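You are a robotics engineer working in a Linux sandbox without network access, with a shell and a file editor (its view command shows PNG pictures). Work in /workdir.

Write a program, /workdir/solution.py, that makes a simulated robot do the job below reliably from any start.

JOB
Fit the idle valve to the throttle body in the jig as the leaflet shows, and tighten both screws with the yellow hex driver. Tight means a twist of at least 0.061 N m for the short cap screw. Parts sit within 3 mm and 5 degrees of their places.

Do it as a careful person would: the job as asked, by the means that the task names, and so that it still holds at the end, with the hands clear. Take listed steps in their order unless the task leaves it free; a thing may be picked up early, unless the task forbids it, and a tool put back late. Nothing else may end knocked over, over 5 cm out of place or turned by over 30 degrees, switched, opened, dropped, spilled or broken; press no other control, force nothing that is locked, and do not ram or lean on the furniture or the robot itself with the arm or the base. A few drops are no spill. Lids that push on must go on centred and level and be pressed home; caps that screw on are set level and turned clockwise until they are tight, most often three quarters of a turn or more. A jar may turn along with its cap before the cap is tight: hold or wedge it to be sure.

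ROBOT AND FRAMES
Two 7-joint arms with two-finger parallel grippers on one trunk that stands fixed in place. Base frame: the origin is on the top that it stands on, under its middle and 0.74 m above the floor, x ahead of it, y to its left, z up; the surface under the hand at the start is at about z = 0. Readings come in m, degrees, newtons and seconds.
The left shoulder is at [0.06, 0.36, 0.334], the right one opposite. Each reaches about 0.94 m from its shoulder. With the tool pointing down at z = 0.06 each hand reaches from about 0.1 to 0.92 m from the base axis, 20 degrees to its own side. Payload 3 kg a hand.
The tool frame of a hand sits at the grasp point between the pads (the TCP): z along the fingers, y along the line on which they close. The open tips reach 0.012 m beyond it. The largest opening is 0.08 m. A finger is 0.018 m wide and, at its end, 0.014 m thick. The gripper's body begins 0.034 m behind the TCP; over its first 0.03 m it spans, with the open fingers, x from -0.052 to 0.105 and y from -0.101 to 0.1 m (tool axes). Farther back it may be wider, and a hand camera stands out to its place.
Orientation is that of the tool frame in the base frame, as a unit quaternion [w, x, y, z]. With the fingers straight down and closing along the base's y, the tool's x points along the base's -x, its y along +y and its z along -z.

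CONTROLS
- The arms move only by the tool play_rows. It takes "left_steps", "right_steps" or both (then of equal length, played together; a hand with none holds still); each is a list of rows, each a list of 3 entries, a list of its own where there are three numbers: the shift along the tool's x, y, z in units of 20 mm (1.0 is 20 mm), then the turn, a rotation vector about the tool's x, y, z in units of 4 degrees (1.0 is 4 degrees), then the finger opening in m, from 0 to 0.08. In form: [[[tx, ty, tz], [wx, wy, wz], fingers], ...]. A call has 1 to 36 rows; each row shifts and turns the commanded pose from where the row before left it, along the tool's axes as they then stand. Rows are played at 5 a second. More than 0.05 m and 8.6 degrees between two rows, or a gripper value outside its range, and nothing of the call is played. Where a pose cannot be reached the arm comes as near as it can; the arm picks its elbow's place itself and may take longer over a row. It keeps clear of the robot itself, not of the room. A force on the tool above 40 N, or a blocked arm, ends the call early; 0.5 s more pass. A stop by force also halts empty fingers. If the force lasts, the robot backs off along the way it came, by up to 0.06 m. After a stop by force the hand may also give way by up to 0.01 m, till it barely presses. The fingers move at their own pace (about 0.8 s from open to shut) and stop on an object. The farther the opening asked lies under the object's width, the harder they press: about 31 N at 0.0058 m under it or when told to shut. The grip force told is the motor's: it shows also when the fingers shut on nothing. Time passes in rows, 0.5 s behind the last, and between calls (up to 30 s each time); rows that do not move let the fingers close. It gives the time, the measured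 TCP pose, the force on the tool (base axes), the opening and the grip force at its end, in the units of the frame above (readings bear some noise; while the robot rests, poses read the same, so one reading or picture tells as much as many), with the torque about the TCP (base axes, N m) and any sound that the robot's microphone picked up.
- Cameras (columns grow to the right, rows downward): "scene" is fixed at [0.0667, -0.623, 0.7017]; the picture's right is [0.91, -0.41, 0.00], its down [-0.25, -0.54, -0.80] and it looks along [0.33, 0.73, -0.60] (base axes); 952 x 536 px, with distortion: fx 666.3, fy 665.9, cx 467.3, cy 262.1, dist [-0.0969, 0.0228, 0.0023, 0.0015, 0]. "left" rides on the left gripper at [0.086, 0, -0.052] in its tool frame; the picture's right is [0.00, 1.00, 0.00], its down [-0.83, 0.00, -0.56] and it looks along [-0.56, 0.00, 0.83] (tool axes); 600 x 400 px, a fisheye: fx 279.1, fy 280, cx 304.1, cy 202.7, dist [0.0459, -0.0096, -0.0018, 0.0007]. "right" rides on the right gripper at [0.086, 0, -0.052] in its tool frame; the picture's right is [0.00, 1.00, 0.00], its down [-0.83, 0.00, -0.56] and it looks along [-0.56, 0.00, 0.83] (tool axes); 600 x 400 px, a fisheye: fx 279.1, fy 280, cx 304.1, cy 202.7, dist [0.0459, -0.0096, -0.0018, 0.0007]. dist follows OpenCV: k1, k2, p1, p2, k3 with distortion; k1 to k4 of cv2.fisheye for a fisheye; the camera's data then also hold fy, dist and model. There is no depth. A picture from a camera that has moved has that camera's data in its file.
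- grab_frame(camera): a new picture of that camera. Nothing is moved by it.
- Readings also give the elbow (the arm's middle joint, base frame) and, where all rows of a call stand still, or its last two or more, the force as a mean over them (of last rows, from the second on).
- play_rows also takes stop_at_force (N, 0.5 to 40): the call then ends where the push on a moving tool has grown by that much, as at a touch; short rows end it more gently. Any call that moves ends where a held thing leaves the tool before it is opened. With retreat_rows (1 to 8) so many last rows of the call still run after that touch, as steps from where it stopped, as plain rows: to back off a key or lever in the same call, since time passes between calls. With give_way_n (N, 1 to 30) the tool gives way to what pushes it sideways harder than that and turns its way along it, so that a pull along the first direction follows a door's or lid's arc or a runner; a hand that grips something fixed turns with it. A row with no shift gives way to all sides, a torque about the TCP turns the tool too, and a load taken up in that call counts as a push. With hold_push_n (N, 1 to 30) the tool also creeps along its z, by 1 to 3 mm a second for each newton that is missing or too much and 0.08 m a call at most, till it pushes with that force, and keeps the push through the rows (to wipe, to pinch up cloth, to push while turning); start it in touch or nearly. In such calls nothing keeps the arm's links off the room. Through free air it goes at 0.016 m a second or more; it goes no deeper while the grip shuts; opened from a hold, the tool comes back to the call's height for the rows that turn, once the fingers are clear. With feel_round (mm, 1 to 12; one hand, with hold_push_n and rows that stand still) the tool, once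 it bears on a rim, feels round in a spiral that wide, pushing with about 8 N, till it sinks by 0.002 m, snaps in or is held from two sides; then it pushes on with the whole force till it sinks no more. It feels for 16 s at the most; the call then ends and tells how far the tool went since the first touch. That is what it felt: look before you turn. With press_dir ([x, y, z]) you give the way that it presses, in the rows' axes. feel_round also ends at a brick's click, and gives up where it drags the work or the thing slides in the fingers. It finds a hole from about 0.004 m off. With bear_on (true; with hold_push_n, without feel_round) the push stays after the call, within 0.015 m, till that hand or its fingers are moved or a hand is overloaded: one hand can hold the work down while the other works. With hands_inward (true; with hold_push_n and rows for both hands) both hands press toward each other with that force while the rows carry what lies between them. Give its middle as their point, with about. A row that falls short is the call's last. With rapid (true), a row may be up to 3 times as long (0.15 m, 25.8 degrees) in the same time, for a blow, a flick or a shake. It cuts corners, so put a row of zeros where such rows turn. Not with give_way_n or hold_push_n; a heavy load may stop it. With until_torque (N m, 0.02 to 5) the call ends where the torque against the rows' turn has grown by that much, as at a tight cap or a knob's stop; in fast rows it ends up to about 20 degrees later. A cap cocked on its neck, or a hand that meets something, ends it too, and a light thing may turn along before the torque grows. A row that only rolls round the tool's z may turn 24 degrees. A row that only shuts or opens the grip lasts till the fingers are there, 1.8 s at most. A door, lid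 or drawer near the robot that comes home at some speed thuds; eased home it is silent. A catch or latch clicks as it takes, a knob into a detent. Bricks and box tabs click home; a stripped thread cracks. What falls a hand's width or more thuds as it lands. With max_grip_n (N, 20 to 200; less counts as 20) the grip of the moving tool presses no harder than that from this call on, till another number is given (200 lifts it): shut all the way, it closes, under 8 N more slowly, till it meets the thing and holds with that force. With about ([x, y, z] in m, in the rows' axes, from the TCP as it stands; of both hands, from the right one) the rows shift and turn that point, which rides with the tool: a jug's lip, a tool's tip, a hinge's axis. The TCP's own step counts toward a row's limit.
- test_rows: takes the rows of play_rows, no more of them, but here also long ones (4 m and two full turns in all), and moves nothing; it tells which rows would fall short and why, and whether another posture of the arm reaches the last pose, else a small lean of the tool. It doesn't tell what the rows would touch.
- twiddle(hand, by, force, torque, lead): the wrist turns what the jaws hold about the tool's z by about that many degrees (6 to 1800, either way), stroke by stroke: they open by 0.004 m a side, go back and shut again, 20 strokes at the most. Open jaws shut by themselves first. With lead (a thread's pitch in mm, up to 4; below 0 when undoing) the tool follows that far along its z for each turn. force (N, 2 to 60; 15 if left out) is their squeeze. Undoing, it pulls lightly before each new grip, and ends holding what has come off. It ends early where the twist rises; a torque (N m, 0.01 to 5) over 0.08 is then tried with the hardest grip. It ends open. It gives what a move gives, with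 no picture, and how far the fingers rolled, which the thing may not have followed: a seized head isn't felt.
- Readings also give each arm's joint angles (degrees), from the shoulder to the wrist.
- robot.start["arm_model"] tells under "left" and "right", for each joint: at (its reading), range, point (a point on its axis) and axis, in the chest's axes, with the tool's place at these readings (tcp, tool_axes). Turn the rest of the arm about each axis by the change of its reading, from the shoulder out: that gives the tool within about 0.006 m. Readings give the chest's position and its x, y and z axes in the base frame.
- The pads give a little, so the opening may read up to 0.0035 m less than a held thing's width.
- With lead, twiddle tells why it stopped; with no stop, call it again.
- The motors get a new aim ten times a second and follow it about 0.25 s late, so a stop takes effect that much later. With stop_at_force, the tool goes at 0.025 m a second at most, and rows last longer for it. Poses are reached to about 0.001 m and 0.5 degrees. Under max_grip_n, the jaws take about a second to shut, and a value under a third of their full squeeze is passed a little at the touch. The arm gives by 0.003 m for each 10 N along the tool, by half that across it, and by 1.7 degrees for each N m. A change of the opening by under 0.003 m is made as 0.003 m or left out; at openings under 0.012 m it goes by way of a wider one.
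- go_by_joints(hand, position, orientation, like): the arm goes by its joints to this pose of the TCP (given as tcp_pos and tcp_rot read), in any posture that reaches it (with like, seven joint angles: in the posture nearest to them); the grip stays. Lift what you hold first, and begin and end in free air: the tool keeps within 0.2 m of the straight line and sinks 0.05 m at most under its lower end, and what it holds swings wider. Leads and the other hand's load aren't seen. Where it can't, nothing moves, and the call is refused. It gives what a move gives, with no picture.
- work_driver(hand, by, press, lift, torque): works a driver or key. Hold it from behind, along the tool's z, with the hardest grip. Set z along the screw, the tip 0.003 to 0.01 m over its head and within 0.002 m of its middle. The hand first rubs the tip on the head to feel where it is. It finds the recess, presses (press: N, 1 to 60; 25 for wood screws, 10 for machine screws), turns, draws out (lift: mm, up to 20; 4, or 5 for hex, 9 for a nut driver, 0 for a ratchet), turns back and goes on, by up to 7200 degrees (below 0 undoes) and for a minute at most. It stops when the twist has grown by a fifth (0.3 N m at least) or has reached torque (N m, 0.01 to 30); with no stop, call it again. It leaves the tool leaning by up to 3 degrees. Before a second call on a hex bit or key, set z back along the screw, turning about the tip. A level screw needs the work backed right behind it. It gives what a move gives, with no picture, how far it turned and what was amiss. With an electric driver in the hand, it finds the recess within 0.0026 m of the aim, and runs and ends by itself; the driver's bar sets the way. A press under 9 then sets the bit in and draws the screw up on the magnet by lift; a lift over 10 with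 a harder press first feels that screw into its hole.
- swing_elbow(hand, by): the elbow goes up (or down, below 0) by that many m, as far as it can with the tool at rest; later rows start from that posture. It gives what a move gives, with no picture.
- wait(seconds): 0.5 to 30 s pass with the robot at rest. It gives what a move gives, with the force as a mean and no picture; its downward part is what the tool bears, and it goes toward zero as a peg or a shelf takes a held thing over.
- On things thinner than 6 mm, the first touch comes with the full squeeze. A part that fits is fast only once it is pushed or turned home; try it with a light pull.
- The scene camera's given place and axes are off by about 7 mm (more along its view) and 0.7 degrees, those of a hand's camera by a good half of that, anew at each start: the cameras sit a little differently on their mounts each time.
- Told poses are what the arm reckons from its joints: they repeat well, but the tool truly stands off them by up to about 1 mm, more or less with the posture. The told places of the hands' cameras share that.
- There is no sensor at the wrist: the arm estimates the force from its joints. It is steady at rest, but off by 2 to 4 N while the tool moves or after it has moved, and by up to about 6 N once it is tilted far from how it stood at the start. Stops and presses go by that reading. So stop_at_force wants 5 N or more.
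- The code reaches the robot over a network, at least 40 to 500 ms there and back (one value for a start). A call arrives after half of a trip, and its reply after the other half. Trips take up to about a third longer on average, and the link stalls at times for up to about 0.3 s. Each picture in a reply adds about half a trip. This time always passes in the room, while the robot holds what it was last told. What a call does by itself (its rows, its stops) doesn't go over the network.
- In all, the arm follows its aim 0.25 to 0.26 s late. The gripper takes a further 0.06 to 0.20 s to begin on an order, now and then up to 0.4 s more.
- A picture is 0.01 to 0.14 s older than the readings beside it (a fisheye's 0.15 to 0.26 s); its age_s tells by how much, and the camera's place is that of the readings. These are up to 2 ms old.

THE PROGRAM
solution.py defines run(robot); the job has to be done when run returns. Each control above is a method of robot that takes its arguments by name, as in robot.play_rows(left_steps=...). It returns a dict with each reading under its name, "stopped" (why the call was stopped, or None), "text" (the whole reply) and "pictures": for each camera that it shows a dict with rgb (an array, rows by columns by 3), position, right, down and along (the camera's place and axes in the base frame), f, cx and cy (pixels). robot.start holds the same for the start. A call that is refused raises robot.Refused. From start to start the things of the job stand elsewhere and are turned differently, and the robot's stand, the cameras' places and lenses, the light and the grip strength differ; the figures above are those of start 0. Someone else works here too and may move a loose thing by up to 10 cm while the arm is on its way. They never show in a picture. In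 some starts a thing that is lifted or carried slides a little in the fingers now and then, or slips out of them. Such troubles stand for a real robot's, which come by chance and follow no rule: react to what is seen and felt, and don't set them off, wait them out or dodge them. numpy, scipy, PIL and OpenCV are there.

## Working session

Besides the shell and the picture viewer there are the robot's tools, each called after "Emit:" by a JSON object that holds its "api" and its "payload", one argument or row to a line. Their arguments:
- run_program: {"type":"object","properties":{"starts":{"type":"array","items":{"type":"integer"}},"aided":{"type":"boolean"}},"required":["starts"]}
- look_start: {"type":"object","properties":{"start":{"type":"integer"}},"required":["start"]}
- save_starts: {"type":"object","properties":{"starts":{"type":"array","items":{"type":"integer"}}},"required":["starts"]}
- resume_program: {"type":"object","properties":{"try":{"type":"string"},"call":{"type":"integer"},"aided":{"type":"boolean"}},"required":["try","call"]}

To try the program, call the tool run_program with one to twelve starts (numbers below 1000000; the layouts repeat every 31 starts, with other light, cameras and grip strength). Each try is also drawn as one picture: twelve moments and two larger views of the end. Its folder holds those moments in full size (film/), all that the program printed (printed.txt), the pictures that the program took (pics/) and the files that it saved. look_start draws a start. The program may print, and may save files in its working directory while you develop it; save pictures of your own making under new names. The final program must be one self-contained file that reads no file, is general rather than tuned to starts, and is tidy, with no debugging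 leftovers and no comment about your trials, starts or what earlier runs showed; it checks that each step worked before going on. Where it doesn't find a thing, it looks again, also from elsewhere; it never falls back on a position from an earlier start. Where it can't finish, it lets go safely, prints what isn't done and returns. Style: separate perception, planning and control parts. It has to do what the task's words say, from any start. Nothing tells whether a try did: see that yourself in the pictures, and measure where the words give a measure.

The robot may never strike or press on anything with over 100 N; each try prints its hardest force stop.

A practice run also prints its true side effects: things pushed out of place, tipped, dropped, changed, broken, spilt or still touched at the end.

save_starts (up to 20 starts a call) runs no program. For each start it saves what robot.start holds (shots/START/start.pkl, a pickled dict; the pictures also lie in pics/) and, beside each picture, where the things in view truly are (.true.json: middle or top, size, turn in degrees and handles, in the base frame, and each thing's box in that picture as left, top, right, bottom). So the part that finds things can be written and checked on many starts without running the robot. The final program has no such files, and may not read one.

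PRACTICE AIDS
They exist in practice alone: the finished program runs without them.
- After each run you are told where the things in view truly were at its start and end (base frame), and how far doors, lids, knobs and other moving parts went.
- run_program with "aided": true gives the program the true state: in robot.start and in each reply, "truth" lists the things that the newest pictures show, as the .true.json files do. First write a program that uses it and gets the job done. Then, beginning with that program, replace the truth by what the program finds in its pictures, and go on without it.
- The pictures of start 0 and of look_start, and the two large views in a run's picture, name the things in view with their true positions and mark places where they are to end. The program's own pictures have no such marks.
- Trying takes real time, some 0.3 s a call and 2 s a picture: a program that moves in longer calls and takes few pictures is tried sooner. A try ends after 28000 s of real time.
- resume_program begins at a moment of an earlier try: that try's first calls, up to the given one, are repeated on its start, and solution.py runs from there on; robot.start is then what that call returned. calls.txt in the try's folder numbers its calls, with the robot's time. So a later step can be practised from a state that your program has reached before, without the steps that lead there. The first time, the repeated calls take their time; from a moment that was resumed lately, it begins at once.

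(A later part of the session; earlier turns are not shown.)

```bash
cd /workdir && cat src/d_planning.py
```

```text
# ======================================================================================
# Planning: postures, collision checks and routes
# ======================================================================================

ROOM = 0.03             # clearances beyond this count alike
TRAVEL_MARGIN = 0.015
LIMIT_MARGIN = np.radians(7)
LIFT = 0.11             # how far above a part the hand begins to come straight down
KNEE = 0.04             # the last stretch of that way, which may slant
CARRY_HEIGHT = 0.165    # of a part's lower end, where it begins to come straight down
LEANING = 2.0           # the cost of a level hand against one that points down
RELEASE = 0.008         # by how much the fingers open to let go


class Chain:
    """The kinematics and the bulk of one arm. Postures are joint angles in radians."""

    EASY = np.radians([0, 10, 0, 120, 0, 65, -45])
    STRAIN = np.array([0.3, 0.6, 0.8, 0.2, 0.35, 0.4, 0.15])

    def __init__(self, model, chest):
        self.reference = np.radians(model["at"])
        self.low, self.high = np.radians(model["range"]).T + [[LIMIT_MARGIN], [-LIMIT_MARGIN]]
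        self.points = apply(chest, np.array(model["point"]))
        self.axes = unit(np.array(model["axis"]) @ chest[:3, :3].T)
        self.tool = chest @ frame(np.array(model["tool_axes"]).T, model["tcp"])
        self.generators = np.zeros((7, 4, 4))
        self.generators[:, :3, :3] = np.cross(np.eye(3), self.axes[:, None])
        self.generators[:, :3, 3] = np.cross(self.points, self.axes)
        self.limbs = self._limbs()
        self.shoulder = shoulder = self.points[1]
        self.pedestal = Thing("pedestal", [limb(shoulder * [1, 1, 0], shoulder + 0.04 * Z, 0.11)])
        self.precinct = Thing("precinct", [limb(shoulder * [1, 1, 0], shoulder, 0.155)])    # closed to the other arm
        self.failures = np.zeros((0, 7))    # postures that have led to nothing

    def _limbs(self):
        """Stretches of the arm: the joint that each rides on, its two ends and its radius."""
        shoulder, upper, elbow, wrist, flange = self.points[[1, 2, 3, 5, 6]]
        back = self.axes[4] * np.sign(self.axes[4] @ (elbow - wrist))
        knuckle = flange + self.axes[6] * (self.axes[6] @ (wrist - flange))
        return [(2, (shoulder + upper) / 2, upper, 0.07),
                (2, elbow - 0.05 * self.axes[3], elbow + 0.05 * self.axes[3], 0.07),
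                (4, wrist + 0.384 * back, wrist + 0.2 * back, 0.065),
                (4, wrist + 0.2 * back, wrist + 0.08 * back, 0.08),
                (4, wrist - 0.07 * self.axes[5], wrist + 0.07 * self.axes[5], 0.06),
                (5, wrist, knuckle + 0.03 * unit(knuckle - flange), 0.06),
                (5, knuckle, (knuckle + flange) / 2, 0.052)]

    def links(self, postures):
        """For each joint, how the link behind it has moved from the reference posture."""
        moved, links = np.eye(4), []
        for generator, change in zip(self.generators, (np.atleast_2d(postures) - self.reference).T):
            change = change[:, None, None]
            moved = moved @ (np.eye(4) + np.sin(change) * generator + (1 - np.cos(change)) * (generator @ generator))
            links.append(moved)
        return links

    def tools(self, postures):
        return self.links(postures)[-1] @ self.tool

    def spheres(self, postures):
        """Centres (postures by spheres by 3) and radii of spheres that cover the arm."""
        links, shares = self.links(postures), np.linspace(0, 1, 4)[:, None]
        centres = [apply(links[joint], start + shares * (end - start)) for joint, start, end, _ in self.limbs]
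        return np.concatenate(centres, 1), np.repeat([radius for *_, radius in self.limbs], len(shares))

    def body(self, posture):
        links = self.links(posture)
        return Thing("arm", [limb(*apply(links[joint][0], np.array([start, end])), radius)
                             for joint, start, end, radius in self.limbs])

    def solve(self, goals, seeds, rounds=40):
        """Postures near the seeds that reach the goals, and which of them do."""
        postures = seeds.copy()
        for step in range(rounds):
            links = self.links(postures)
            tools = links[-1] @ self.tool
            spin = np.cross(tools[:, :3, :3], goals[:, :3, :3], axis=1).sum(2) / 2
            size = np.linalg.norm(spin, axis=1, keepdims=True) + 1e-12
            cosine = ((tools[:, :3, :3] * goals[:, :3, :3]).sum((1, 2))[:, None] - 1) / 2
            error = np.hstack([goals[:, :3, 3] - tools[:, :3, 3], 0.3 * spin / size * np.arctan2(size, cosine)])
            axes = np.stack([link[:, :3, :3] @ axis for link, axis in zip(links, self.axes)], 1)
            points = np.concatenate([apply(link, point[None]) for link, point in zip(links, self.points)], 1)
            jacobian = np.concatenate([np.cross(axes, tools[:, None, :3, 3] - points), 0.3 * axes], 2)
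            ease = np.clip(np.minimum(postures - self.low, self.high - postures) / 0.3, 0.05, 1)[:, :, None]
            pull = (0.15 if step < rounds - 10 else 0) * (seeds - postures)[:, :, None]
            forward = jacobian.transpose(0, 2, 1)
            effort = np.linalg.solve(forward @ (ease * jacobian) + 3e-4 * np.eye(6), error[:, :, None] - forward @ pull)
            change = (pull + ease * jacobian @ effort)[:, :, 0]
            change /= np.maximum(1, np.abs(change).max(1, keepdims=True) / 0.35)
            postures = np.clip(postures + change, self.low, self.high)
        return postures, (np.linalg.norm(error, axis=1) < MM) & (postures[:, 3] > np.radians(35))

    def seeds(self, goal):
        """Postures to start from, with the elbow and the hand turned in different ways."""
        outward = apply(goal, -0.2 * Z) - self.points[0]
        seeds = []
        for swing, roll in itertools.product((-55, 0, 55), (-105, 0, 105)):
            seed = self.EASY + np.radians([0, 0, swing, 0, 0, 0, roll])
            seed[0] = self.axes[0, 2] * np.arctan2(outward[1], outward[0]) - 0.8 * seed[2]
            seeds.append(seed)
        return seeds

    def strain(self, postures):
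        spare = np.minimum(postures - self.low, self.high - postures)
        distrust = 3 * np.exp(-((postures[:, None] - self.failures) ** 2).sum(2) / 0.5).sum(1)
        return ((postures - self.EASY) ** 2 @ self.STRAIN) + np.exp(-spare / 0.12).sum(-1) + distrust

    def distrust(self, posture):
        self.failures = np.vstack([self.failures, posture])


@dataclass
class Hand:
    """What the planner has to know of an arm: its posture, its opening and what it holds."""
    side: str
    posture: np.ndarray
    opening: float
    load: Thing = None      # placed in the tool's frame


@dataclass
class Choice:
    """The option that was chosen: an arm's poses, and its posture at the first of them."""
    side: str
    index: int
    poses: list
    posture: np.ndarray
    cost: float


def looking(eye, target, roll, rise=10, aside=0):
    """The tool's pose at which its camera, at eye, sees target so many degrees above and beside the picture's middle."""
    return aligned(target - eye, eye, Y) @ turn(Z, roll) @ turn(Y, aside) @ turn(X, -rise) @ inverse(CAMERA)


@dataclass
class Seat:
    """Where a part is to go."""
    pose: np.ndarray            # the part's, when it is home
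    mouth: float                # the height at which its lower end comes to the way in
    brim: float = -1.0          # the pads keep above this height; the part drops the rest of the way
    spins: range = range(0, 360, 15)
    entry: Thing = None         # a loose part with a hole that it has to go through first
    guided: bool = True         # it goes into or over something, and is not merely laid down
    cost: float = 0.0

    def release(self, grip):
        """The part's pose at which a hand that has it in this grip lets go."""
        pads = apply(self.pose @ inverse(grip), PAD)[:, 2].min()
        return raised(self.pose, max(0, self.brim + 1.2 * MM - pads))

    def axis(self, height):
        """The point at which a part's lower end has to be at that height."""
        point = self.pose[:3, 3]
        if self.entry and height > self.mouth - 2 * MM:
            holes = apply(self.entry.pose, np.array([X, -X]) * POST_Y * MM)
            point = holes[np.linalg.norm(holes - point, axis=1).argmin()]
        return np.r_[point[:2], height]

    def holds(self, part):
        return apart(part.pose, self.pose) < 2.2 * MM and angle(part.pose[:3, 2], Z) < 8

    def home(self, part):
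        """A part that this seat holds, turned as it was seen. The seat's own place is known better."""
        return part.at(aligned(Z, self.pose[:3, 3], part.pose[:3, 0]))


@dataclass
class Transfer:
    """How one arm takes a part to a seat."""
    grip: np.ndarray        # the part's pose in the tool's frame
    opening: float
    widths: tuple           # the least and the most that the opening may read once the part is held
    pick: Choice
    seats: list
    cost: float
    way: tuple = (0, 0, 1)  # along which the hand draws back from the part


def backed(poses, ways, distance):
    """Poses drawn back by a distance: the first stretch along their ways, the rest straight up."""
    poses = np.array(poses)
    poses[..., :3, 3] += np.multiply(ways, np.minimum(distance, KNEE)) + Z * np.maximum(distance - KNEE, 0)
    return poses


def eyes_round(target, distance, slant, bearings=()):
    """Places for a camera round a target, and how ill each fits the wish. Slant counts from the vertical."""
    eyes, costs = [], []
    for scale, tilt, way in itertools.product((1, 1.2, 1.5, 2), (-24, -12, 0, 12), range(0, 360, 20)):
        eyes.append(target + scale * distance * apply(turn(heading(way + 90), slant + tilt), Z))
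        astray = min((angle(heading(way), heading(bearing)) for bearing in bearings), default=0)
        costs.append(5 * np.log(scale) + (tilt / 20) ** 2 + (astray / 35) ** 2)
    return np.array(eyes), np.array(costs)


def stances(part, neck):
    """The part's pose spun in each way that lets the pads close level. Poses in one list share their grips."""
    if abs(part.pose[2, 2]) > 0.9 or len(neck.spins) == 2:
        return [[part.pose @ turn(Z, spin) for spin in neck.spins]]
    level = np.degrees(np.arctan2(part.pose[2, 1], part.pose[2, 0]))
    return [[part.pose @ turn(Z, level + spin)] for spin in (0, 180)]


def best_grip(pose, neck, lean, floor):
    """A part's pose in the tool's frame with the most of its neck between the pads, and what that grip lacks."""
    axes = turn(Y, 180 + lean)[:3, :3]
    axis, up = axes[:, 2], axes @ pose[2, :3]
    origins = (grid(np.arange(-16, 16.1, 0.5), [0], np.arange(-6, 22, 0.5)) - np.mean(neck.span) * axis) * MM
    line = origins[:, None] + np.linspace(*neck.span, 21)[:, None] * axis * MM
    depths = np.minimum(line - PAD.min(0), PAD.max(0) - line)[..., ::2].min(2) / MM
    length = np.ptp(neck.span)
    contact = ramp(depths, 0, 2.2).mean(1) * length / min(length, 11)
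    pads = PAD - origins[:, None]
    bare = (pads @ axis).min(1) / MM
    lack = (4 * (1 - contact.clip(0, 1)) + 0.3 * (1 - ramp(depths, 0, 9).mean(1)) + 0.8 * ramp(bare, *neck.bare[::-1])
            + 10 * np.abs(line[..., 0].mean(1)))
    lack[(contact < 0.45) | (bare < neck.bare[0]) | ((pads @ up).min(1) + pose[2, 3] < floor + 0.6 * MM)
         | (origins[:, 2] + neck.top * MM * axis[2] < -30.6 * MM)] = np.inf
    return frame(axes, origins[lack.argmin()]), lack.min()


def pinches(part, floor, settings):
    """Tool poses that take a part between the pads at any angle, with their ways back, openings and what each lacks.

    A setting is spin, lean and roll of the hand and the slant of its way (degrees), its shift across
    and along the pads, and its rise above the deepest grip (mm).
    """
    poses = np.tile(np.eye(4), (len(settings), 1, 1))
    poses[:, :3, :3] = Rotation.from_euler("ZYX", settings[:, :3] + [0, 180, 0], degrees=True).as_matrix()
    ways = Rotation.from_euler("ZY", settings[:, [0, 3]], degrees=True).apply(Z)
    axes, core = poses[:, :3, :3], apply(part.pose, 0.62 * part.bounds[1][2] * Z)
    inner = np.column_stack([settings[:, 4:6] * MM, np.zeros(len(settings))])
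    extents = (part.shell(np.ptp(part.bounds, axis=0).max() / 8) - core) @ axes[:, :, 1].T
    openings = (2 * np.abs(extents + inner[:, 1]).max(0) + 4 * MM).clip(0.013)
    sag = 9 * MM * np.abs(axes[:, 2, 0]) + (openings / 2 + 14 * MM) * np.abs(axes[:, 2, 1]) - 12 * MM * axes[:, 2, 2]
    inner[:, 2] = (core[2] - floor - 0.6 * MM - sag - (inner * axes[:, 2]).sum(1)) / axes[:, 2, 2]
    inner[:, 2] = inner[:, 2].clip(0) + np.abs(settings[:, 6]) * MM
    poses[:, :3, 3] = core - (axes @ inner[:, :, None])[:, :, 0]
    bite = np.minimum(inner - PAD.min(0), PAD.max(0) - inner)[:, ::2].min(1) / MM
    askew = np.abs(axes[:, :, 1] @ part.pose[:3, 2])
    lack = (3 * np.exp(0.8 - bite.clip(-3)) + (settings[:, 1] / 60) ** 2 + (settings[:, 3] / 90) ** 2 + np.abs(settings[:, 5]) / 30
            + np.sin(2 * np.arccos(askew.clip(0, 1))) + np.ptp(extents, axis=0) / 0.025)
    return poses, ways, openings, lack + 1000 * (openings - WIDE_OPEN).clip(0) + (np.abs(settings[:, 3]) - 75).clip(0)


def spare_seats(part, shoulder, bench, things, tool=None, spins=range(1)):
    """Places on the open table at which an arm can lay a part down the way up that it is, the best first.

    Where the tool that holds it reaches lower than the part, the part drops the rest of the way.
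    """
    spots = grid(np.arange(0.2, 0.62, 0.015), bench[1, 3] + np.arange(-0.46, 0.47, 0.015), [0])
    stretch = np.linalg.norm((spots - shoulder)[:, :2], axis=1)
    merits = -0.6 * np.linalg.norm(spots - part.middle, axis=1) - 2 * ramp(np.abs(stretch - 0.48), 0.15, 0.3)
    for height, wanted in ((0.008, 0.02), (0.008, 0.05), (0.08, 0.135)):      # for the part, the fingers and the palm
        room = np.min([thing.distance(spots + height * Z, wanted) for thing in things if thing is not TABLE], 0)
        merits += 1.5 * np.minimum(room / wanted, 1)
    bodies = [part] if tool is None else [part, PALM.at(tool), fingers(0.05).at(tool)]
    centred = shift(-np.r_[part.middle[:2], min(body.corners[:, 2].min() for body in bodies) - 0.7 * MM]) @ part.pose
    seats = []
    for rank in range(4):
        spot = spots[merits.argmax()]
        merits[np.linalg.norm(spots - spot, axis=1) < 0.1] = -np.inf
        seats += [Seat(shift(spot) @ turn(Z, yaw) @ centred, 0.03, 0.0, spins, guided=False, cost=1.5 * rank)
                  for yaw in range(0, 360, 30)]
    return seats


class Planner:
    def __init__(self, start):
        chest = frame(np.array(start["chest axes"]).T, start["chest position"])
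        self.chains = {side: Chain(start["arm_model"][side], chest) for side in SIDES}
        self.random = np.random.default_rng(0)

    def bulk(self, hand):
        """An arm as things in the room."""
        chain = self.chains[hand.side]
        tool = chain.tools(hand.posture)[0]
< truncated 96 characters >ol)]
        return things + ([hand.load.at(tool @ hand.load.pose)] if hand.load else [])

    @staticmethod
    def _gap(points, radii, things):
        """For each row of points, the least room between the spheres round them and the things."""
        flat, radii = points.reshape(-1, 3), np.broadcast_to(radii, points.shape[:2])
        reach = ROOM + radii.max()
        low, high = np.array([(column.min() - reach, column.max() + reach) for column in flat.T]).T
        gaps = np.min([thing.distance(flat, reach) for thing in things if thing.nears(low, high)] or [np.full(len(flat), reach)], 0)
        return np.minimum((gaps.reshape(radii.shape) - radii).min(1), ROOM)

    def hand_room(self, poses, openings, things, load=None, fine=True):
        """The clearance of a hand at each pose. The palm counts as 2 mm larger than it is."""
        parts = [fingers(0).shell((4 if fine else 12) * MM), PALM.shell((9 if fine else 22) * MM),
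                 load.shell(8 * MM) if load else np.zeros((0, 3))]
        points, kinds = np.vstack(parts), np.repeat(range(3), [len(part) for part in parts])
        spread = np.outer((kinds == 0) * np.sign(points[:, 1]) / 2, Y)
        poses, openings = np.asarray(poses), np.broadcast_to(openings, len(poses))[:, None, None]
        return np.concatenate([self._gap(apply(poses[k:k + 100], points + openings[k:k + 100] * spread),
                                         (kinds == 1) * 2 * MM, things) for k in range(0, len(poses), 100)])

    def arm_room(self, side, postures, things):
        chain = self.chains[side]
        centres, radii = chain.spheres(postures)
        return np.minimum(self._gap(centres, radii, [thing for thing in things if thing is not chain.pedestal]),
                          self._gap(centres[:, 12:], radii[12:], [chain.pedestal]))

    def postures(self, hand, stages, things):
        """For each list of poses, the best posture at the first one from which the arm gets to all.

        Gives the postures and their costs, which are infinite where there is none.
        """
        chain, stages = self.chains[hand.side], np.asarray(stages)
        seeds = np.array([chain.seeds(poses[0]) + [hand.posture] for poses in stages])
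        goals = np.repeat(stages, seeds.shape[1], axis=0)
        first, good = chain.solve(goals[:, 0], seeds.reshape(-1, 7))
        costs = 0.3 * np.abs(first - hand.posture).max(1)
        postures = first.copy()
        for stage in range(stages.shape[1]):
            alive = np.flatnonzero(good)
            if not len(alive):
                break
            if stage:
                postures[alive], good[alive] = chain.solve(goals[alive, stage], postures[alive], rounds=14)
            room = self.arm_room(hand.side, postures[alive], things)
            good[alive] &= room > 0
            costs[alive] += (chain.strain(postures[alive]) + 1 - room / ROOM) / stages.shape[1]
        costs = np.where(good, costs, np.inf).reshape(len(stages), -1)
        return first.reshape(seeds.shape)[np.arange(len(stages)), costs.argmin(1)], costs.min(1)

    def choose(self, hand, stages, costs, things, most=480):
        """Of several lists of poses with their costs, the best that the arm can follow, or None."""
        order = [k for k in np.argsort(costs) if np.isfinite(costs[k])][:most]
        best = None
        for first in range(0, len(order), 40):
            batch = order[first:first + 40]
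            if best and best.cost < costs[batch[0]] + 1:
                break
            postures, strains = self.postures(hand, [stages[k] for k in batch], things)
            totals = costs[batch] + strains
            k = totals.argmin()
            if totals[k] < (best.cost if best else np.inf):
                best = Choice(hand.side, batch[k], list(stages[batch[k]]), postures[k], totals[k])
        return best

    def viewpoint(self, hand, points, eyes, costs, things, screens):
        """Where to hold the hand so that its camera, at one of the eyes, sees points past the screens."""
        hidden = np.array([np.any([screen.hides(points, eye) for screen in screens], 0).mean() for eye in eyes])
        cramped = np.min([thing.distance(eyes, ROOM) for thing in things], 0) < ROOM
        costs = np.where(cramped | (hidden > 0.7), np.inf, costs + 12 * hidden)
        order, best = np.argsort(costs)[:np.isfinite(costs).sum()], None
        aims = [(roll + 10 * k, *aim) for k, aim in enumerate(((10, 0), (26, 0), (12, 28), (12, -28)))
                for roll in range(0, 360, 40)]
        for first in range(0, len(order), 20):
            batch = order[first:first + 20]
            if best and best.cost < costs[batch[0]] + 2:
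                break
            poses = np.array([looking(eyes[k], points.mean(0), *aim) for k in batch for aim in aims])
            room = self.hand_room(poses, hand.opening, things, hand.load, fine=False)
            totals = np.add.outer(costs[batch], [(abs(aside) + rise - 10) / 60 for _, rise, aside in aims]).ravel()
            totals = np.where(room > TRAVEL_MARGIN, totals + 1 - room / ROOM + 0.6 * (1 + poses[:, 2, 2]), np.inf)
            choices = [best, self.choose(hand, poses[:, None], totals, things, most=120)]
            best = min(filter(None, choices), key=lambda choice: choice.cost, default=None)
        return best

    def sweep(self, hand, poses):
        """The room that an empty arm takes up while it goes through poses."""
        things, postures = [], hand.posture[None]
        for pose in poses:
            postures, _ = self.chains[hand.side].solve(pose[None], postures, rounds=14)
            things += [self.chains[hand.side].body(postures[0]), PALM.at(pose), fingers(round(hand.opening, 3)).at(pose)]
        return things

    def descent(self, hand, ends, heights, things, openings, costs=0.0, ways=Z):
        """Of several poses for a hand to come down to, each from its height, the best, or None."""
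        ends, ways = np.asarray(ends), np.broadcast_to(ways, (len(ends), 3))
        heights, openings = np.broadcast_to(heights, len(ends))[:, None], np.broadcast_to(openings, len(ends))
        costs = costs + LEANING * (1 + ends[:, 2, 2])
        for rise, least, ample in ((0, 0.2, 0.3), (2, 0.7, 2.5), (6, 1, 6), (14, 1, 12), (26, 1.5, 20), (42, 1.5, 20), (70, 2, 20)):
            alive = np.flatnonzero(np.isfinite(costs))
            if len(alive):
                room = self.hand_room(backed(ends, ways, heights.clip(None, rise * MM))[alive], openings[alive], things) / MM
                costs[alive] += np.where(room > least, 0.7 * ramp(room, ample, least) ** 2, np.inf)
        return self.choose(hand, np.stack([backed(ends, ways, heights), ends], 1), costs, things)

    def placing(self, hand, grip, width, seats, things):
        """The best seat for a part in this grip, spun as the part will be, and the way down to it; or None."""
        seats = [replace(seat, pose=seat.pose @ turn(Z, spin)) for seat in seats for spin in seat.spins]
        releases = np.array([seat.release(grip) for seat in seats])
        heights = np.minimum([seat.mouth + 0.06 for seat in seats], CARRY_HEIGHT) - releases[:, 2, 3]
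        choice = self.descent(hand, releases @ inverse(grip), heights, things, width + RELEASE,
                              np.array([seat.cost for seat in seats]))
        return choice and (seats[choice.index], choice)

    def transfer(self, hand, part, necks, floors, seats, things):
        """The best way for an arm to take a part by a neck to one of the seats, or None."""
        options, best = [], None
        for neck, floor in itertools.product(necks, floors):
            for poses, lean in itertools.product(stances(part, neck), neck.leans):
                grip, lack = best_grip(poses[0], neck, lean, floor)
                placed = [seat.pose @ turn(Z, spin) for seat in seats[:2] for spin in seat.spins]
                downs = [-(np.array(ends) @ inverse(grip))[:, 2, 2].min() for ends in (poses, placed)]
                if np.isfinite(lack) and downs[0] > 0.45 and downs[1] > 0:
                    options.append((lack + LEANING * (2 - sum(downs)), lack, neck, grip, poses))
        for least, lack, neck, grip, poses in sorted(options, key=lambda option: option[0]):
            if best and best.cost < least + 2:
                break
            width = neck.width * MM
            openings = np.repeat([width + 12 * MM, width + 5.5 * MM], len(poses))
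            pick = self.descent(hand, np.array(poses * 2) @ inverse(grip), LIFT, things + [part], openings,
                                np.repeat([0, 1.2], len(poses)))
            placing = pick and self.placing(hand, grip, width, seats, things)
            cost = lack + pick.cost + placing[1].cost if placing else np.inf
            if cost < (best.cost if best else np.inf):
                best = Transfer(grip, openings[pick.index], (width - neck.slack * MM, width + 1.5 * MM), pick, seats, cost)
        return best

    def rough_picks(self, part, floor, things):
        """Pinches that get at a part in a tight corner: for each way of holding the hand, the best that trying finds."""
        field, shell = Field(things, part.middle), part.shell(np.ptp(part.bounds, axis=0).max() / 8)

        def rate(settings, fine):
            poses, ways, openings, costs = pinches(part, floor, settings)
            poses = raised(poses, 3 * MM)
            rooms = [self.hand_room(poses, openings, [field], fine=fine), self.hand_room(poses, openings / 3, [field], fine=False)]
            for distance in (0.012, 0.035, 0.065):
                moved = backed(poses, ways, distance)
                rooms += [self.hand_room(moved, openings, [field], fine=False),
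                          self._gap(shell + (moved - poses)[:, None, :3, 3], -4 * MM, [field])]
            return costs + (np.maximum(3.3 - np.array(rooms) / MM, 0) ** 1.5).sum(0)

        kinds = np.pad(grid(np.arange(0, 360, 20), np.arange(-56, 57, 16), [0]), ((0, 0), (0, 4)))
        leeway, rows = np.array([10, 8, 14, 70, 10, 30, 5]), np.arange(len(kinds))
        tries = kinds + self.random.uniform(-leeway, leeway, (100, *kinds.shape))
        tries = tries[np.argsort(pinches(part, floor, tries.reshape(-1, 7))[3].reshape(100, -1), 0)[:16], rows]
        for step in np.geomspace(1, 0.1, 18):
            costs = rate(tries.reshape(-1, 7), False).reshape(len(tries), -1)
            best = tries[costs.argmin(0), rows]
            changes = self.random.normal(0, step, (4, *kinds.shape)) * [7, 6, 4, 18, 3, 6, 2]
            tries = best + changes * (self.random.random(changes.shape) < 0.5)
            tries = np.concatenate([[best], tries.clip(kinds - leeway, kinds + leeway)])
        return *pinches(part, floor, best)[:3], rate(best, True)

    def rescue(self, hand, part, picks, bench, things):
        """The best way for an arm to take a part to the open table by one of the rough picks, or None."""
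        poses, ways, openings, costs = picks
        pick = self.descent(hand, poses, LIFT, things + [part], openings, np.where(costs < 16, costs, np.inf), ways)
        if not pick:
            return None
        grip = inverse(poses[pick.index]) @ part.pose
        seats = spare_seats(part, self.chains[hand.side].shoulder, bench, things, poses[pick.index])
        return Transfer(shift(-part.at(grip).middle * Y) @ grip, openings[pick.index], (2.5 * MM, WIDE_OPEN), pick,
                        seats, pick.cost, ways[pick.index])

    def _exits(self, chain, posture):
        """Postures with the hand drawn up or back, and with the elbow swung."""
        tool = chain.tools(posture)[0]
        goals = [raised(tool @ shift(-back * Z), up) for up, back in ((0.05, 0), (0.14, 0), (0, 0.07), (0.07, 0.07))]
        postures, good = chain.solve(np.array(goals), np.tile(posture, (len(goals), 1)), rounds=20)
        return postures[good]

    def route(self, hand, goal, things, detour=False):
        """Postures that lead to the goal with straight, free joint moves between them, or None."""
        chain, start = self.chains[hand.side], hand.posture

        def room(postures):
            return np.minimum(self.hand_room(chain.tools(postures), hand.opening, things, hand.load, fine=False),
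                              self.arm_room(hand.side, postures, things) + TRAVEL_MARGIN / 2)

        ends = np.array([start, goal])
        room_at_ends = room(ends) - 2 * MM

        def free(one, other):
            path = np.linspace(one, other, 2 + int(np.abs(other - one).max() / np.radians(1.5)))
            wanted = (room_at_ends + 0.03 * np.abs(path[:, None] - ends).max(2)).min(1).clip(None, TRAVEL_MARGIN)
            return all((room(path[part]) >= wanted[part]).all() for part in (slice(None, None, 6), slice(None)))

        if not detour and free(start, goal):
            return [goal]
        trees = [[[end]] + [[end, node] for node in self._exits(chain, end) if free(end, node)] for end in ends]
        links = [] if detour else list(itertools.product(*trees))[1:]
        for one, other in sorted(links, key=lambda pair: len(pair[0]) + len(pair[1])):
            if free(one[-1], other[-1]):
                return (one + other[::-1])[1:]
        for attempt in range(800):
            grown, other = trees[attempt % 2], trees[1 - attempt % 2]
            centre = start + self.random.random() * (goal - start) if attempt % 6 < 4 else grown[-1][-1]
            sample = centre + self.random.normal(0, 0.25 + attempt / 800, 7)
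            branch = min(grown, key=lambda path: np.linalg.norm(path[-1] - sample))
            step = sample - branch[-1]
            node = np.clip(branch[-1] + step * min(1, 0.8 / np.abs(step).max()), chain.low, chain.high)
            if not free(branch[-1], node):
                continue
            grown.append(branch + [node])
            twig = min(other, key=lambda path: np.linalg.norm(path[-1] - node))
            if free(node, twig[-1]):
                path = grown[-1] + twig[::-1]
                path = path[::-1] if attempt % 2 else path
                return path[1:] if detour else self._shortened(path, free)[1:]
        return None

    @staticmethod
    def _shortened(path, free):
        kept, place = [path[0]], 0
        while place < len(path) - 1:
            place = next(k for k in range(len(path) - 1, place, -1) if k == place + 1 or free(path[place], path[k]))
            kept.append(path[place])
        return kept

    def hops(self, side, start, route):
        """A route cut into joint moves in which the tool keeps close to a straight line."""
        chain, hops = self.chains[side], []
        for one, other in zip([start] + route, route):
            for count in range(1, 9):
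                path = np.linspace(one, other, 2 * count + 1)
                places = chain.tools(path)[:, :3, 3]
                if np.linalg.norm(places[1::2] - (places[:-1:2] + places[2::2]) / 2, axis=1).max() < 0.04:
                    break
            hops += list(path[2::2])
        return hops
```

```bash
cd /workdir && cat src/b_models.py; cat w/devtail.py
```

```text
# ======================================================================================
# Models: the parts, the fixtures and the hand. Solids with a colour are looked for in
# pictures; those without one are only kept clear of.
# ======================================================================================

def lozenge():
    points = np.vstack([circle(18.5, corners=64), circle(9, 24), circle(9, -24)]).astype(np.float32)
    return cv2.convexHull(points)[:, 0]


# Each part has its origin at its lower end and its z upward, as it stands when fitted.
SLIDE = Thing("slide", [rod(8, (0, 23.8), "brass"), hole(3, (0, 0, 23.8))], 1.5 * MM)
MOTOR = Thing("motor", [rod(1.6, (0, 8.5), "any"), rod(7.6, (8.5, 14.4), "black"), rod(15.4, (14.4, 18.3), "any"),
                        rod(11.4, (18.3, 41.8), "brass"), rod(9.4, (41.8, 60), "black")], 2 * MM)
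PLATE = Thing("plate", [Solid(lozenge(), 0, 4 * MM, "black"), hole(11.8, (0, 0, 4), "any"),
                        hole(2.7, (24, 0, 4), "any"), hole(2.7, (-24, 0, 4), "any")], 2 * MM)
SCREW = Thing("screw", [rod(2.45, (0, 15.8), "steel"), rod(4.1, (15.8, 20.8), "any"), hole(2.3, (0, 0, 20.8), "any")], 1.2 * MM)
DRIVER = Thing("driver", [rod(2.1, (0, 66), "black"), rod(8, (66, 78), "any"), rod(12, (78, 85), None, corners=6),
                          rod(15.5, (85, 147), "brass", corners=6), rod(11, (147, 151.9), None, corners=6),
                          hole(8.5, (0, 0, 152), "black")], 3 * MM)

# How a loose part may rest (degrees by which its axis leans), and the colour that gives it away.
RESTS = {"slide": (0, 90, 180), "motor": (0, 99, 180), "plate": (0,), "screw": (84,), "driver": (90,)}
TELLTALE = {"slide": "brass", "motor": "brass", "plate": "black", "screw": "steel", "driver": "brass"}


@dataclass(frozen=True)
class Neck:
    """A stretch by which a part can be held. Heights are in mm along the part's own z."""
    width: float
    span: tuple
    bare: tuple                         # the pads keep above the first height, and better above the second
    top: float                          # the palm keeps above this height
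    spins: range = range(0, 360, 15)    # about its z, which put its y on the line that the pads close on
    leans: range = range(-84, 85, 14)   # of the fingers against its z
    slack: float = 2.8                  # how much less than its width the opening may read


NECKS = {
    "slide": [Neck(16, (0, 23.8), (8, 13), 23.8)],
    "motor": [Neck(18.8, (41.8, 60), (43, 44), 60), Neck(22.8, (18.3, 41.8), (20, 22), 60)],
    "plate": [Neck(37, (0, 4), (-2.5, -2), 42, range(0, 360, 180), range(-12, 13, 6))],
    "screw": [Neck(8.2, (15.8, 20.8), (6, 11), 20.8)],
    "driver": [Neck(31, (90, 145), (86, 87), 152, slack=7)],
}
OVERTURNING = (-138, -124, 124, 138)    # leans in which a part that stands on its head can be laid on its side
WORKING_GRIP = Neck(27, (113, 132), (86, 87), 152, range(0, 360, 60), range(1))

# The fixtures are bolted down in one pattern. Its origin lies on the table, under the valve's bore.
BOSS_TOP, POST_TOP, POST_Y = 101.5, 105.4, 24.1     # mm
PLATE_TOP, STAND_TOP = (POST_TOP + 4) * MM, 50 * MM
STAND = shift(np.array([40, -260, 4]) * MM) @ turn(Z, 90)   # the driver's pose in its stand
JIG = Thing("jig", [
    box((-50.3, 63.7), (-85, 85), (0, 12), "base"),
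    *[rod(6.4, (12, 13), "metal", (x, y, 0)) for x in (-41, 56) for y in (-76.2, 76.2)],
    *[rod(5, (13, 18), None, (x, y, 0), corners=8) for x in (-41, 56) for y in (-76.2, 76.2)],
    box((34, 49), (-35, 35), (12, 72), "any"),
    box((27, 34), (-31, 31), (16, 74)),
    rod(24, (-25, 27), None, (0, 0, 46), X, 16), rod(20, (-41, -25), None, (0, 0, 46), X, 16),
    rod(9, (-31, 39), None, (-10, 0, 46), Y, 12), rod(18.5, (39, 47), None, (-10, 0, 46), Y, 16),
    rod(5, (47, 51), None, (-10, 0, 46), Y, 8),
    box((-26, 6), (-44, -30), (34, 58)), box((-40, -26), (-43, -31), (39, 52)),
    rod(16.1, (62, BOSS_TOP), "metal"), hole(8.2, (0, 0, BOSS_TOP)),
    *[rod(6.6, (50, POST_TOP), "metal", (0, y, 0)) for y in (-POST_Y, POST_Y)],
    *[hole(2.45, (0, y, POST_TOP)) for y in (-POST_Y, POST_Y)],
], 2.5 * MM)
HOLDERS = Thing("holders", [
    box((7, 53), (148, 292), (0, 3), "metal"), box((7, 53), (164.5, 275.5), (3, 21), "metal"),
    hole(8.3, (30, 185, 21)), hole(8.3, (30, 255, 21)),
    box((-94, -46), (152, 248), (0, 3), "metal"),
    box((-90, -50), (181, 186), (3, 14), "metal"), box((-90, -50), (214, 219), (3, 14), "metal"),
    box((-90, -50), (-252, -148), (0, 3), "metal"), box((-90, -50), (-236.5, -163.5), (3, 20), "metal"),
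    hole(2.8, (-70, -222, 20)), hole(2.8, (-70, -178, 20)),
    box((20, 60), (-291, -229), (0, 3), "metal"), box((20, 60), (-275, -245), (3, 50), "metal"),
    hole(2.8, (40, -260, 50)),
    *[rod(4.2, (3, 6.5), None, (x, y, 0), corners=8) for x, ys in (
        (30, (156, 284)), (-70, (160, 240, -156, -244)), (40, (-237, -283))) for y in ys],
])

# The leaflet leans back along its x from its lower edge, whose middle is its origin.
LEAFLET = Thing("leaflet", [Solid(np.array(profile) * MM, -half * MM, half * MM, colour, turn(X, 90))
                            for profile, half, colour in (([(0, 0), (3, 0), (152, 265), (149, 265)], 210, "any"),
                                                          ([(1, 0), (193, 0), (153, 264), (150, 264)], 209, None))], 8 * MM)
TABLE = Thing("table", [box((-1500, 1500), (-1500, 1500), (-300, 0))])
TABLE_TINT = np.array([0.64, 1, 1.27])
TABLE_REACH = (0.36, 0.61)      # from the bore, to within a little of the table's edges
NEAR_EDGE = 0.01                # parts are looked for ahead of this x
GANTRY = Thing("gantry", [box((385, 900), (-1500, 1500), (0, 1500))])     # the posts and the sign on its far edge
MAST = Thing("mast", [rod(51, (0, 48), corners=16), rod(44, (48, 87), corners=12), box((-102, 73), (-30, 30), (86, 110)),
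                      rod(32, (110, 400), corners=12), rod(50, (400, 1000), corners=12)])
UNSEEN = Thing("unseen", [box((100, 1000), (-900, 900), (0, 275)), box((640, 1000), (-1500, 1500), (0, 1500))])
UNSEEN_PARTS = Thing("unseen", [box((100, 1000), (-900, 900), (0, 75))])

SIDES = ("left", "right")
CAMERA = aligned(np.array([-0.5627, 0, 0.8266]), (0.086, 0, -0.052), Y)
WIDE_OPEN = 0.08
PAD = np.array([[x, 0, z] for x in (-9, 9) for z in (-7, 12)]) * MM
PALM = Thing("palm", [
    box((-22, 22), (-101, 101), (-60, -34)), box((-32, 32), (-101, 101), (-100, -55)),
    box((-52, -22), (-17, 17), (-85, -42)), box((67, 105), (-15, 15), (-81, -48)),
    box((30, 80), (-10, 10), (-105, -65)), rod(45, (-160, -100), corners=12),
    rod(30, (-147, -103), at=(42, 42, 0), corners=12),
])


@functools.lru_cache(maxsize=None)
def fingers(opening):
    half = max(opening / 2 / MM, 0.01)
    return Thing("fingers", [solid for way in (-1, 1) for solid in (
        box((-9, 9), (way * half, way * (half + 14)), (-7, 12)),
        box((-10.5, 10.5), (way * (half + 4), way * (half + 19)), (-15, -7)),
        box((-10.5, 10.5), (way * (half + 4), way * (half + 26)), (-34, -15)))])


def limb(start, end, radius):
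    """A stretch of an arm, with some room to spare at both ends."""
    length = np.linalg.norm(end - start)
    return Solid(circle(radius / MM, corners=12), -0.7 * radius, length + 0.7 * radius, None, aligned(end - start, start))




# ---- development logging (not part of the final program) ----
import time as _time, pickle as _pickle, builtins as _b, traceback as _tb
_LOG=open('log.txt','w'); _S=dict(n=0,pic=0,link=None,job=None,views=[])
def L(*a):
    t=_S['link'].readings['t'] if _S['link'] else 0
    _LOG.write('[c%d t%.0f r%.0f] '%(_S['n'],t,_time.time()-_T0)+' '.join(str(x) for x in a)+'\n'); _LOG.flush()
_T0=_time.time()
def print(*a):
    if not str(a[0]).startswith('Done'): _b.print(*[str(x)[:110] for x in a])
    L('PRINT',*a); _S['setbacks']=_S.get('setbacks',0)+str(a[0]).startswith(('Setback','Looking'))
    if str(a[0]).startswith('Done'): _checkpoint()
def _checkpoint():
    j=_S['job']; _S['done']=_S.get('done',0)+1
    _S.setdefault('checkpoints',[]).append(dict(n=_S['n'],done=_S['done'],mounts={k:v.tolist() for k,v in j.scout.mounts.items()},scene={k:[(t.name,t.pose.tolist()) for t in getattr(j.scene,k)] for k in ('fixtures','others','loose','fitted')}))
np.set_printoptions(precision=2,suppress=True,linewidth=220)
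def _p6(T): return np.r_[T[:3,3]*1000,np.degrees(Rotation.from_matrix(T[:3,:3]).as_rotvec())].round(2)
def _rel(T):
    f=_S['job'].scene.fixtures; T=inverse(f[0].pose)@T if f else T
    return '%s ax%s x%.0f'%((T[:3,3]*1000).round(2),np.degrees(T[:3,2]).round(1),np.degrees(np.arctan2(T[1,0],T[0,0])))
def _wrap(owner,name,after):
    old=owner[name] if isinstance(owner,dict) else getattr(owner,name)
    def new(*a,**k):
        t0=_time.time(); r=old(*a,**k)
        try: after(r,_time.time()-t0,*a,**k)
        except Exception: L('LOGERR',_tb.format_exc()[-400:])
        return r
    if isinstance(owner,dict): owner[name]=new
    else: setattr(owner,name,new)
def _call(r,dt,self,control,**k):
    _S['n']+=1; _S['link']=self
    if r and 'asked' not in r: L('STOP',control,r[:300])
    _S['late']=_time.time()-_T0>_S.get('cap',3200) or _S.get('setbacks',0)>_S.get('most',18)
_wrap(Link,'call',_call)
_oldcall=Link.call
def _capped(self,*a,**k):
    if _S.get('late'): raise SystemError('dev cap')
    return _oldcall(self,*a,**k)
Link.call=_capped
def _sinit(self,*a): Exception.__init__(self,*a); L('  raised',str(a[0])[:200])
Setback.__init__=_sinit
_oldhop=Arm.hop
def _hop(self,pose,posture):
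    try: _oldhop(self,pose,posture)
    except Refusal: L('REFUSED',self.side,np.degrees(self.hand.posture).round(1).tolist(),np.degrees(posture).round(1).tolist(),'other',np.degrees(_S['job'].crew.other(self.side).hand.posture).round().tolist(),(self.pose[:3,3]*1000).round(),(pose[:3,3]*1000).round()); raise
Arm.hop=_hop
def _pic(r,dt,self,camera): _S['n']+=1; _S['pic']+=1; _S['last']=r
_wrap(Link,'picture',_pic)
def _snap(v,dt,self,arm):
    v.n=_S['n']; p=dict(_S['last']); p.pop('rgb')
    _S['views'].append(dict(p,n=v.n,side=arm.side,tool=arm.pose,gap=arm.gap,mount=self.mounts[arm.side],gains=self.gains[arm.side],other=self.crew.other(arm.side).hand.posture,ogap=self.crew.other(arm.side).gap))
_wrap(Scout,'snap',_snap)
def _tile(v,things,ctr,rad,size=300):
    u=v.project(ctr); r=rad/np.linalg.norm(v.eye-ctr)*279; k=size/2/r
    im=cv2.warpAffine(v.image,np.array([[-1/k,0,u[0]+r],[0,-1/k,u[1]+r]]),(size,size),flags=cv2.INTER_CUBIC|cv2.WARP_INVERSE_MAP)
    im=np.ascontiguousarray(np.clip(255*(im.clip(0)/215.)**.75,0,255).astype(np.uint8))
    for j,t in enumerate(things):
        for q in (u+r-v.outline(t,[o for o in things if o is not t])[1])*k:
            if np.abs(q).max()<5000: cv2.circle(im,(int(round(q[0])),int(round(q[1]))),1,(255,0,0) if j==0 else (0,255,0),-1)
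    cv2.putText(im,'%d%s'%(getattr(v,'n',0),v.side[0]),(3,14),0,.5,(255,255,0)); return im
def _save(tag,views,things,ctr,rad):
    cv2.imwrite('d%04d_%s.jpg'%(_S['n'],tag),np.hstack([_tile(v,things,ctr,rad) for v in views[:3]])[:,:,::-1],[1,88])
def _dump(tag,**k):
    def enc(x):
        if isinstance(x,View): return ('view',x.n,x.pose)
        if isinstance(x,Thing): return ('thing',x.name,x.pose)
        if isinstance(x,(list,tuple)): return [enc(y) for y in x]
        return x
    _S.setdefault('dumps',[]).append(dict({a:enc(b) for a,b in k.items()},tag=tag,n=_S['n']))
def _held(r,dt,held,tool,views,fixtures,fitted,screens,doubt):
    L('held',held.name,'like %.2f'%r[1],'views',len(views),'at',_rel(r[0].pose),'change',_p6(inverse(held.pose)@r[0].pose),'%.1fs'%dt)
    _save('held_'+held.name,views,[r[0]]+fixtures+fitted,apply(r[0].pose,.006*Z),.04 if held.name!='screw' else .025); _dump('held',backdrop=_S['job'].scout.backdrop,held=held,found=r[0],tool=tool,views=views,things=fixtures+fitted+screens)
_wrap(globals(),'find_held',_held)
def _seated(r,dt,part,rise,views,fixtures,fitted,screens):
    L('seated',part.name,'like %.2f'%r[1],'at',_rel(r[0].pose),'%.1fs'%dt)
    _save('seat_'+part.name,views,[r[0]]+fixtures+fitted,r[0].middle,.04 if part.name!='driver' else .09); _dump('seated',part=part,found=r[0],views=views,things=fixtures+fitted+screens)
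_wrap(globals(),'find_seated',_seated)
def _bore(r,dt,slide,views):
    ring=apply(slide.pose,np.column_stack([circle(5.8,corners=24),np.full(24,.0238)]))
    L('in bore',r,[round(float(sample(v.tones['brass'],v.project(ring)).mean()),2) for v in views],'hole %.2f'%hole_seen(slide,views,[])); _save('bore',views,[slide],slide.middle+.012*Z,.03)
_wrap(globals(),'slide_in_bore',_bore)
def _exam(r,dt,model,spot,views,fixtures,screens,askew=False):
    if r[1] is None: return
    L('   examine',model.name,'askew'*askew,'%.2f'%r[0],((r[1].middle-fixtures[0].pose[:3,3])*1000).round(),'tilt %.0f'%angle(r[1].pose[:3,2],Z),len(views)); _S['ev']=views; _S['es']=screens
_wrap(globals(),'examine',_exam)
def _insp(r,dt,self,model,guess):
    if 'ev' not in _S: return
    L('inspect',model.name,r and _rel(r.pose),'%.0fs'%dt); _save('insp_'+model.name,_S['ev'],[r or guess],(r or guess).middle,.025+.5*model.bounds[1][2]*(model is not SCREW)); _dump('inspect',guess=guess,found=r,views=_S['ev'],things=_S['es'])
_wrap(Scout,'_inspect',_insp)
_wrap(Scout,'last_look',lambda r,dt,self,arm,part:L('last look',r*1000,'like %.2f'%_S.get('like',0)))
_wrap(globals(),'likeness',lambda r,dt,*a,**k:_S.update(like=float(np.max(r))))
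_wrap(globals(),'agreement',lambda r,dt,*a:L('agreement %.2f'%r))
_wrap(globals(),'match_footprint',lambda r,dt,*a:L('footprint %.2f'%r[0],_p6(r[1])))
_wrap(globals(),'hole_seen',lambda r,dt,*a:L('   hole %.2f'%r))
_wrap(Scout,'find_fixtures',lambda r,dt,self:L('bench',_p6(self.scene.bench),'mounts',[_p6(m) for m in self.mounts.values()],'leaflet',_p6(self.scene.others[0].pose),'%.0fs'%dt))
_wrap(Scout,'_take_stock',lambda r,dt,self,views:(L('stock',[(t.name,(t.middle*1000).round().tolist()) for t in self.scene.loose],'%.0fs'%dt),_dump('stock',views=views,things=self.scene.solid)))
def _plan(r,dt,self,part,*a):
    L('plan',part.name,r and (r.pick.side,'cost %.1f'%r.cost,'open %.0f'%(r.opening*1000),'grip',_p6(r.grip)[:3],'lean %.0f'%np.degrees(np.arctan2(-r.grip[0,2],-r.grip[2,2])),'tilt %.0f'%angle(r.pick.poses[1][:3,2],-Z),'pickcost %.1f'%r.pick.cost),'%.0fs'%dt)
_wrap(Fitter,'plan',_plan); _wrap(Fitter,'_plan_to_free',_plan)
_wrap(Fitter,'choose_seat',lambda r,dt,*a:L('seat',_rel(r[0].pose),'cost %.1f'%r[1].cost,'%.0fs'%dt))
_wrap(Crew,'travel',lambda r,dt,self,c:L('   travel',c.side,(c.poses[0][:3,3]*1000).round(),'cost %.1f'%c.cost,np.degrees(self.arms[c.side].hand.posture).round(),'off %.0f'%np.abs(np.degrees(self.arms[c.side].hand.posture-c.posture)).max(),'%.1fs'%dt))
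def _where(a): return ('held '+_rel(a.held.pose) if a.load else 'tcp '+_rel(a.pose))+' err'+str((a.pose[:3,3]-a.aim[:3,3])*1000)+' F'+str(a._reading('contact_force'))+' gap %.1f'%(a.gap*1000)
_wrap(Arm,'feel',lambda r,dt,self,*a,**k:L('  feel left %.1f'%(r*1000),'STOPPED' if self.link.readings['stopped'] else '',_where(self)))
_wrap(Arm,'grip',lambda r,dt,self,o:L('  grip %.1f -> %.1f'%(o*1000,self.gap*1000),self._reading('grip_force')))
_wrap(Arm,'roll',lambda r,dt,self,d,**k:L('  roll %.0f'%d,r,_where(self),'tw %.2f'%self.twisting,'J7 %.0f'%self._reading('joint angles')[6]))
_wrap(Arm,'move',lambda r,dt,self,*p,**k:L('  move',_where(self)) if self.load else None)
_wrap(Tightener,'_enter',lambda r,dt,self:L('entered yaw %.0f'%self.yaw,'nudge',self.nudge*1000,'top %.1f'%(self.head[2]*1000),'depth %.1f'%(self.depth*1000),'%.0fs'%dt))
_wrap(Tightener,'_line_up',lambda r,dt,self:L('lined up bias',self.bias*1000,'load',_p6(self.arm.load.pose)[:3],'screw',_rel(self.screw.pose)))
_wrap(Tightener,'_feel_head',lambda r,dt,self:L('felt head %.1f'%(self.head[2]*1000)))
_wrap(Tightener,'_proves_tight',lambda r,dt,self,idle:L('proof',r,'idle %.2f'%idle,'head %.1f'%(self.head[2]*1000)))
def run(robot):
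    job=_S['job']=Job(robot)
    try: _S.get('main',Job.run)(job)
    except SystemError: _b.print('DEV CAP')
    finally:
        L('END',_tb.format_exc()[-1500:]); _b.print('steps',_S.get('done'),'calls',_S['n'],'pics',_S['pic'],'t %.0f real %.0f'%(job.crew.link.readings['t'],_time.time()-_T0))
        _pickle.dump(dict(views=_S['views'],dumps=_S.get('dumps',[]),checkpoints=_S.get('checkpoints'),start={k:v for k,v in robot.start.items() if k!='pictures'}),open('dev.pkl','wb'))
```

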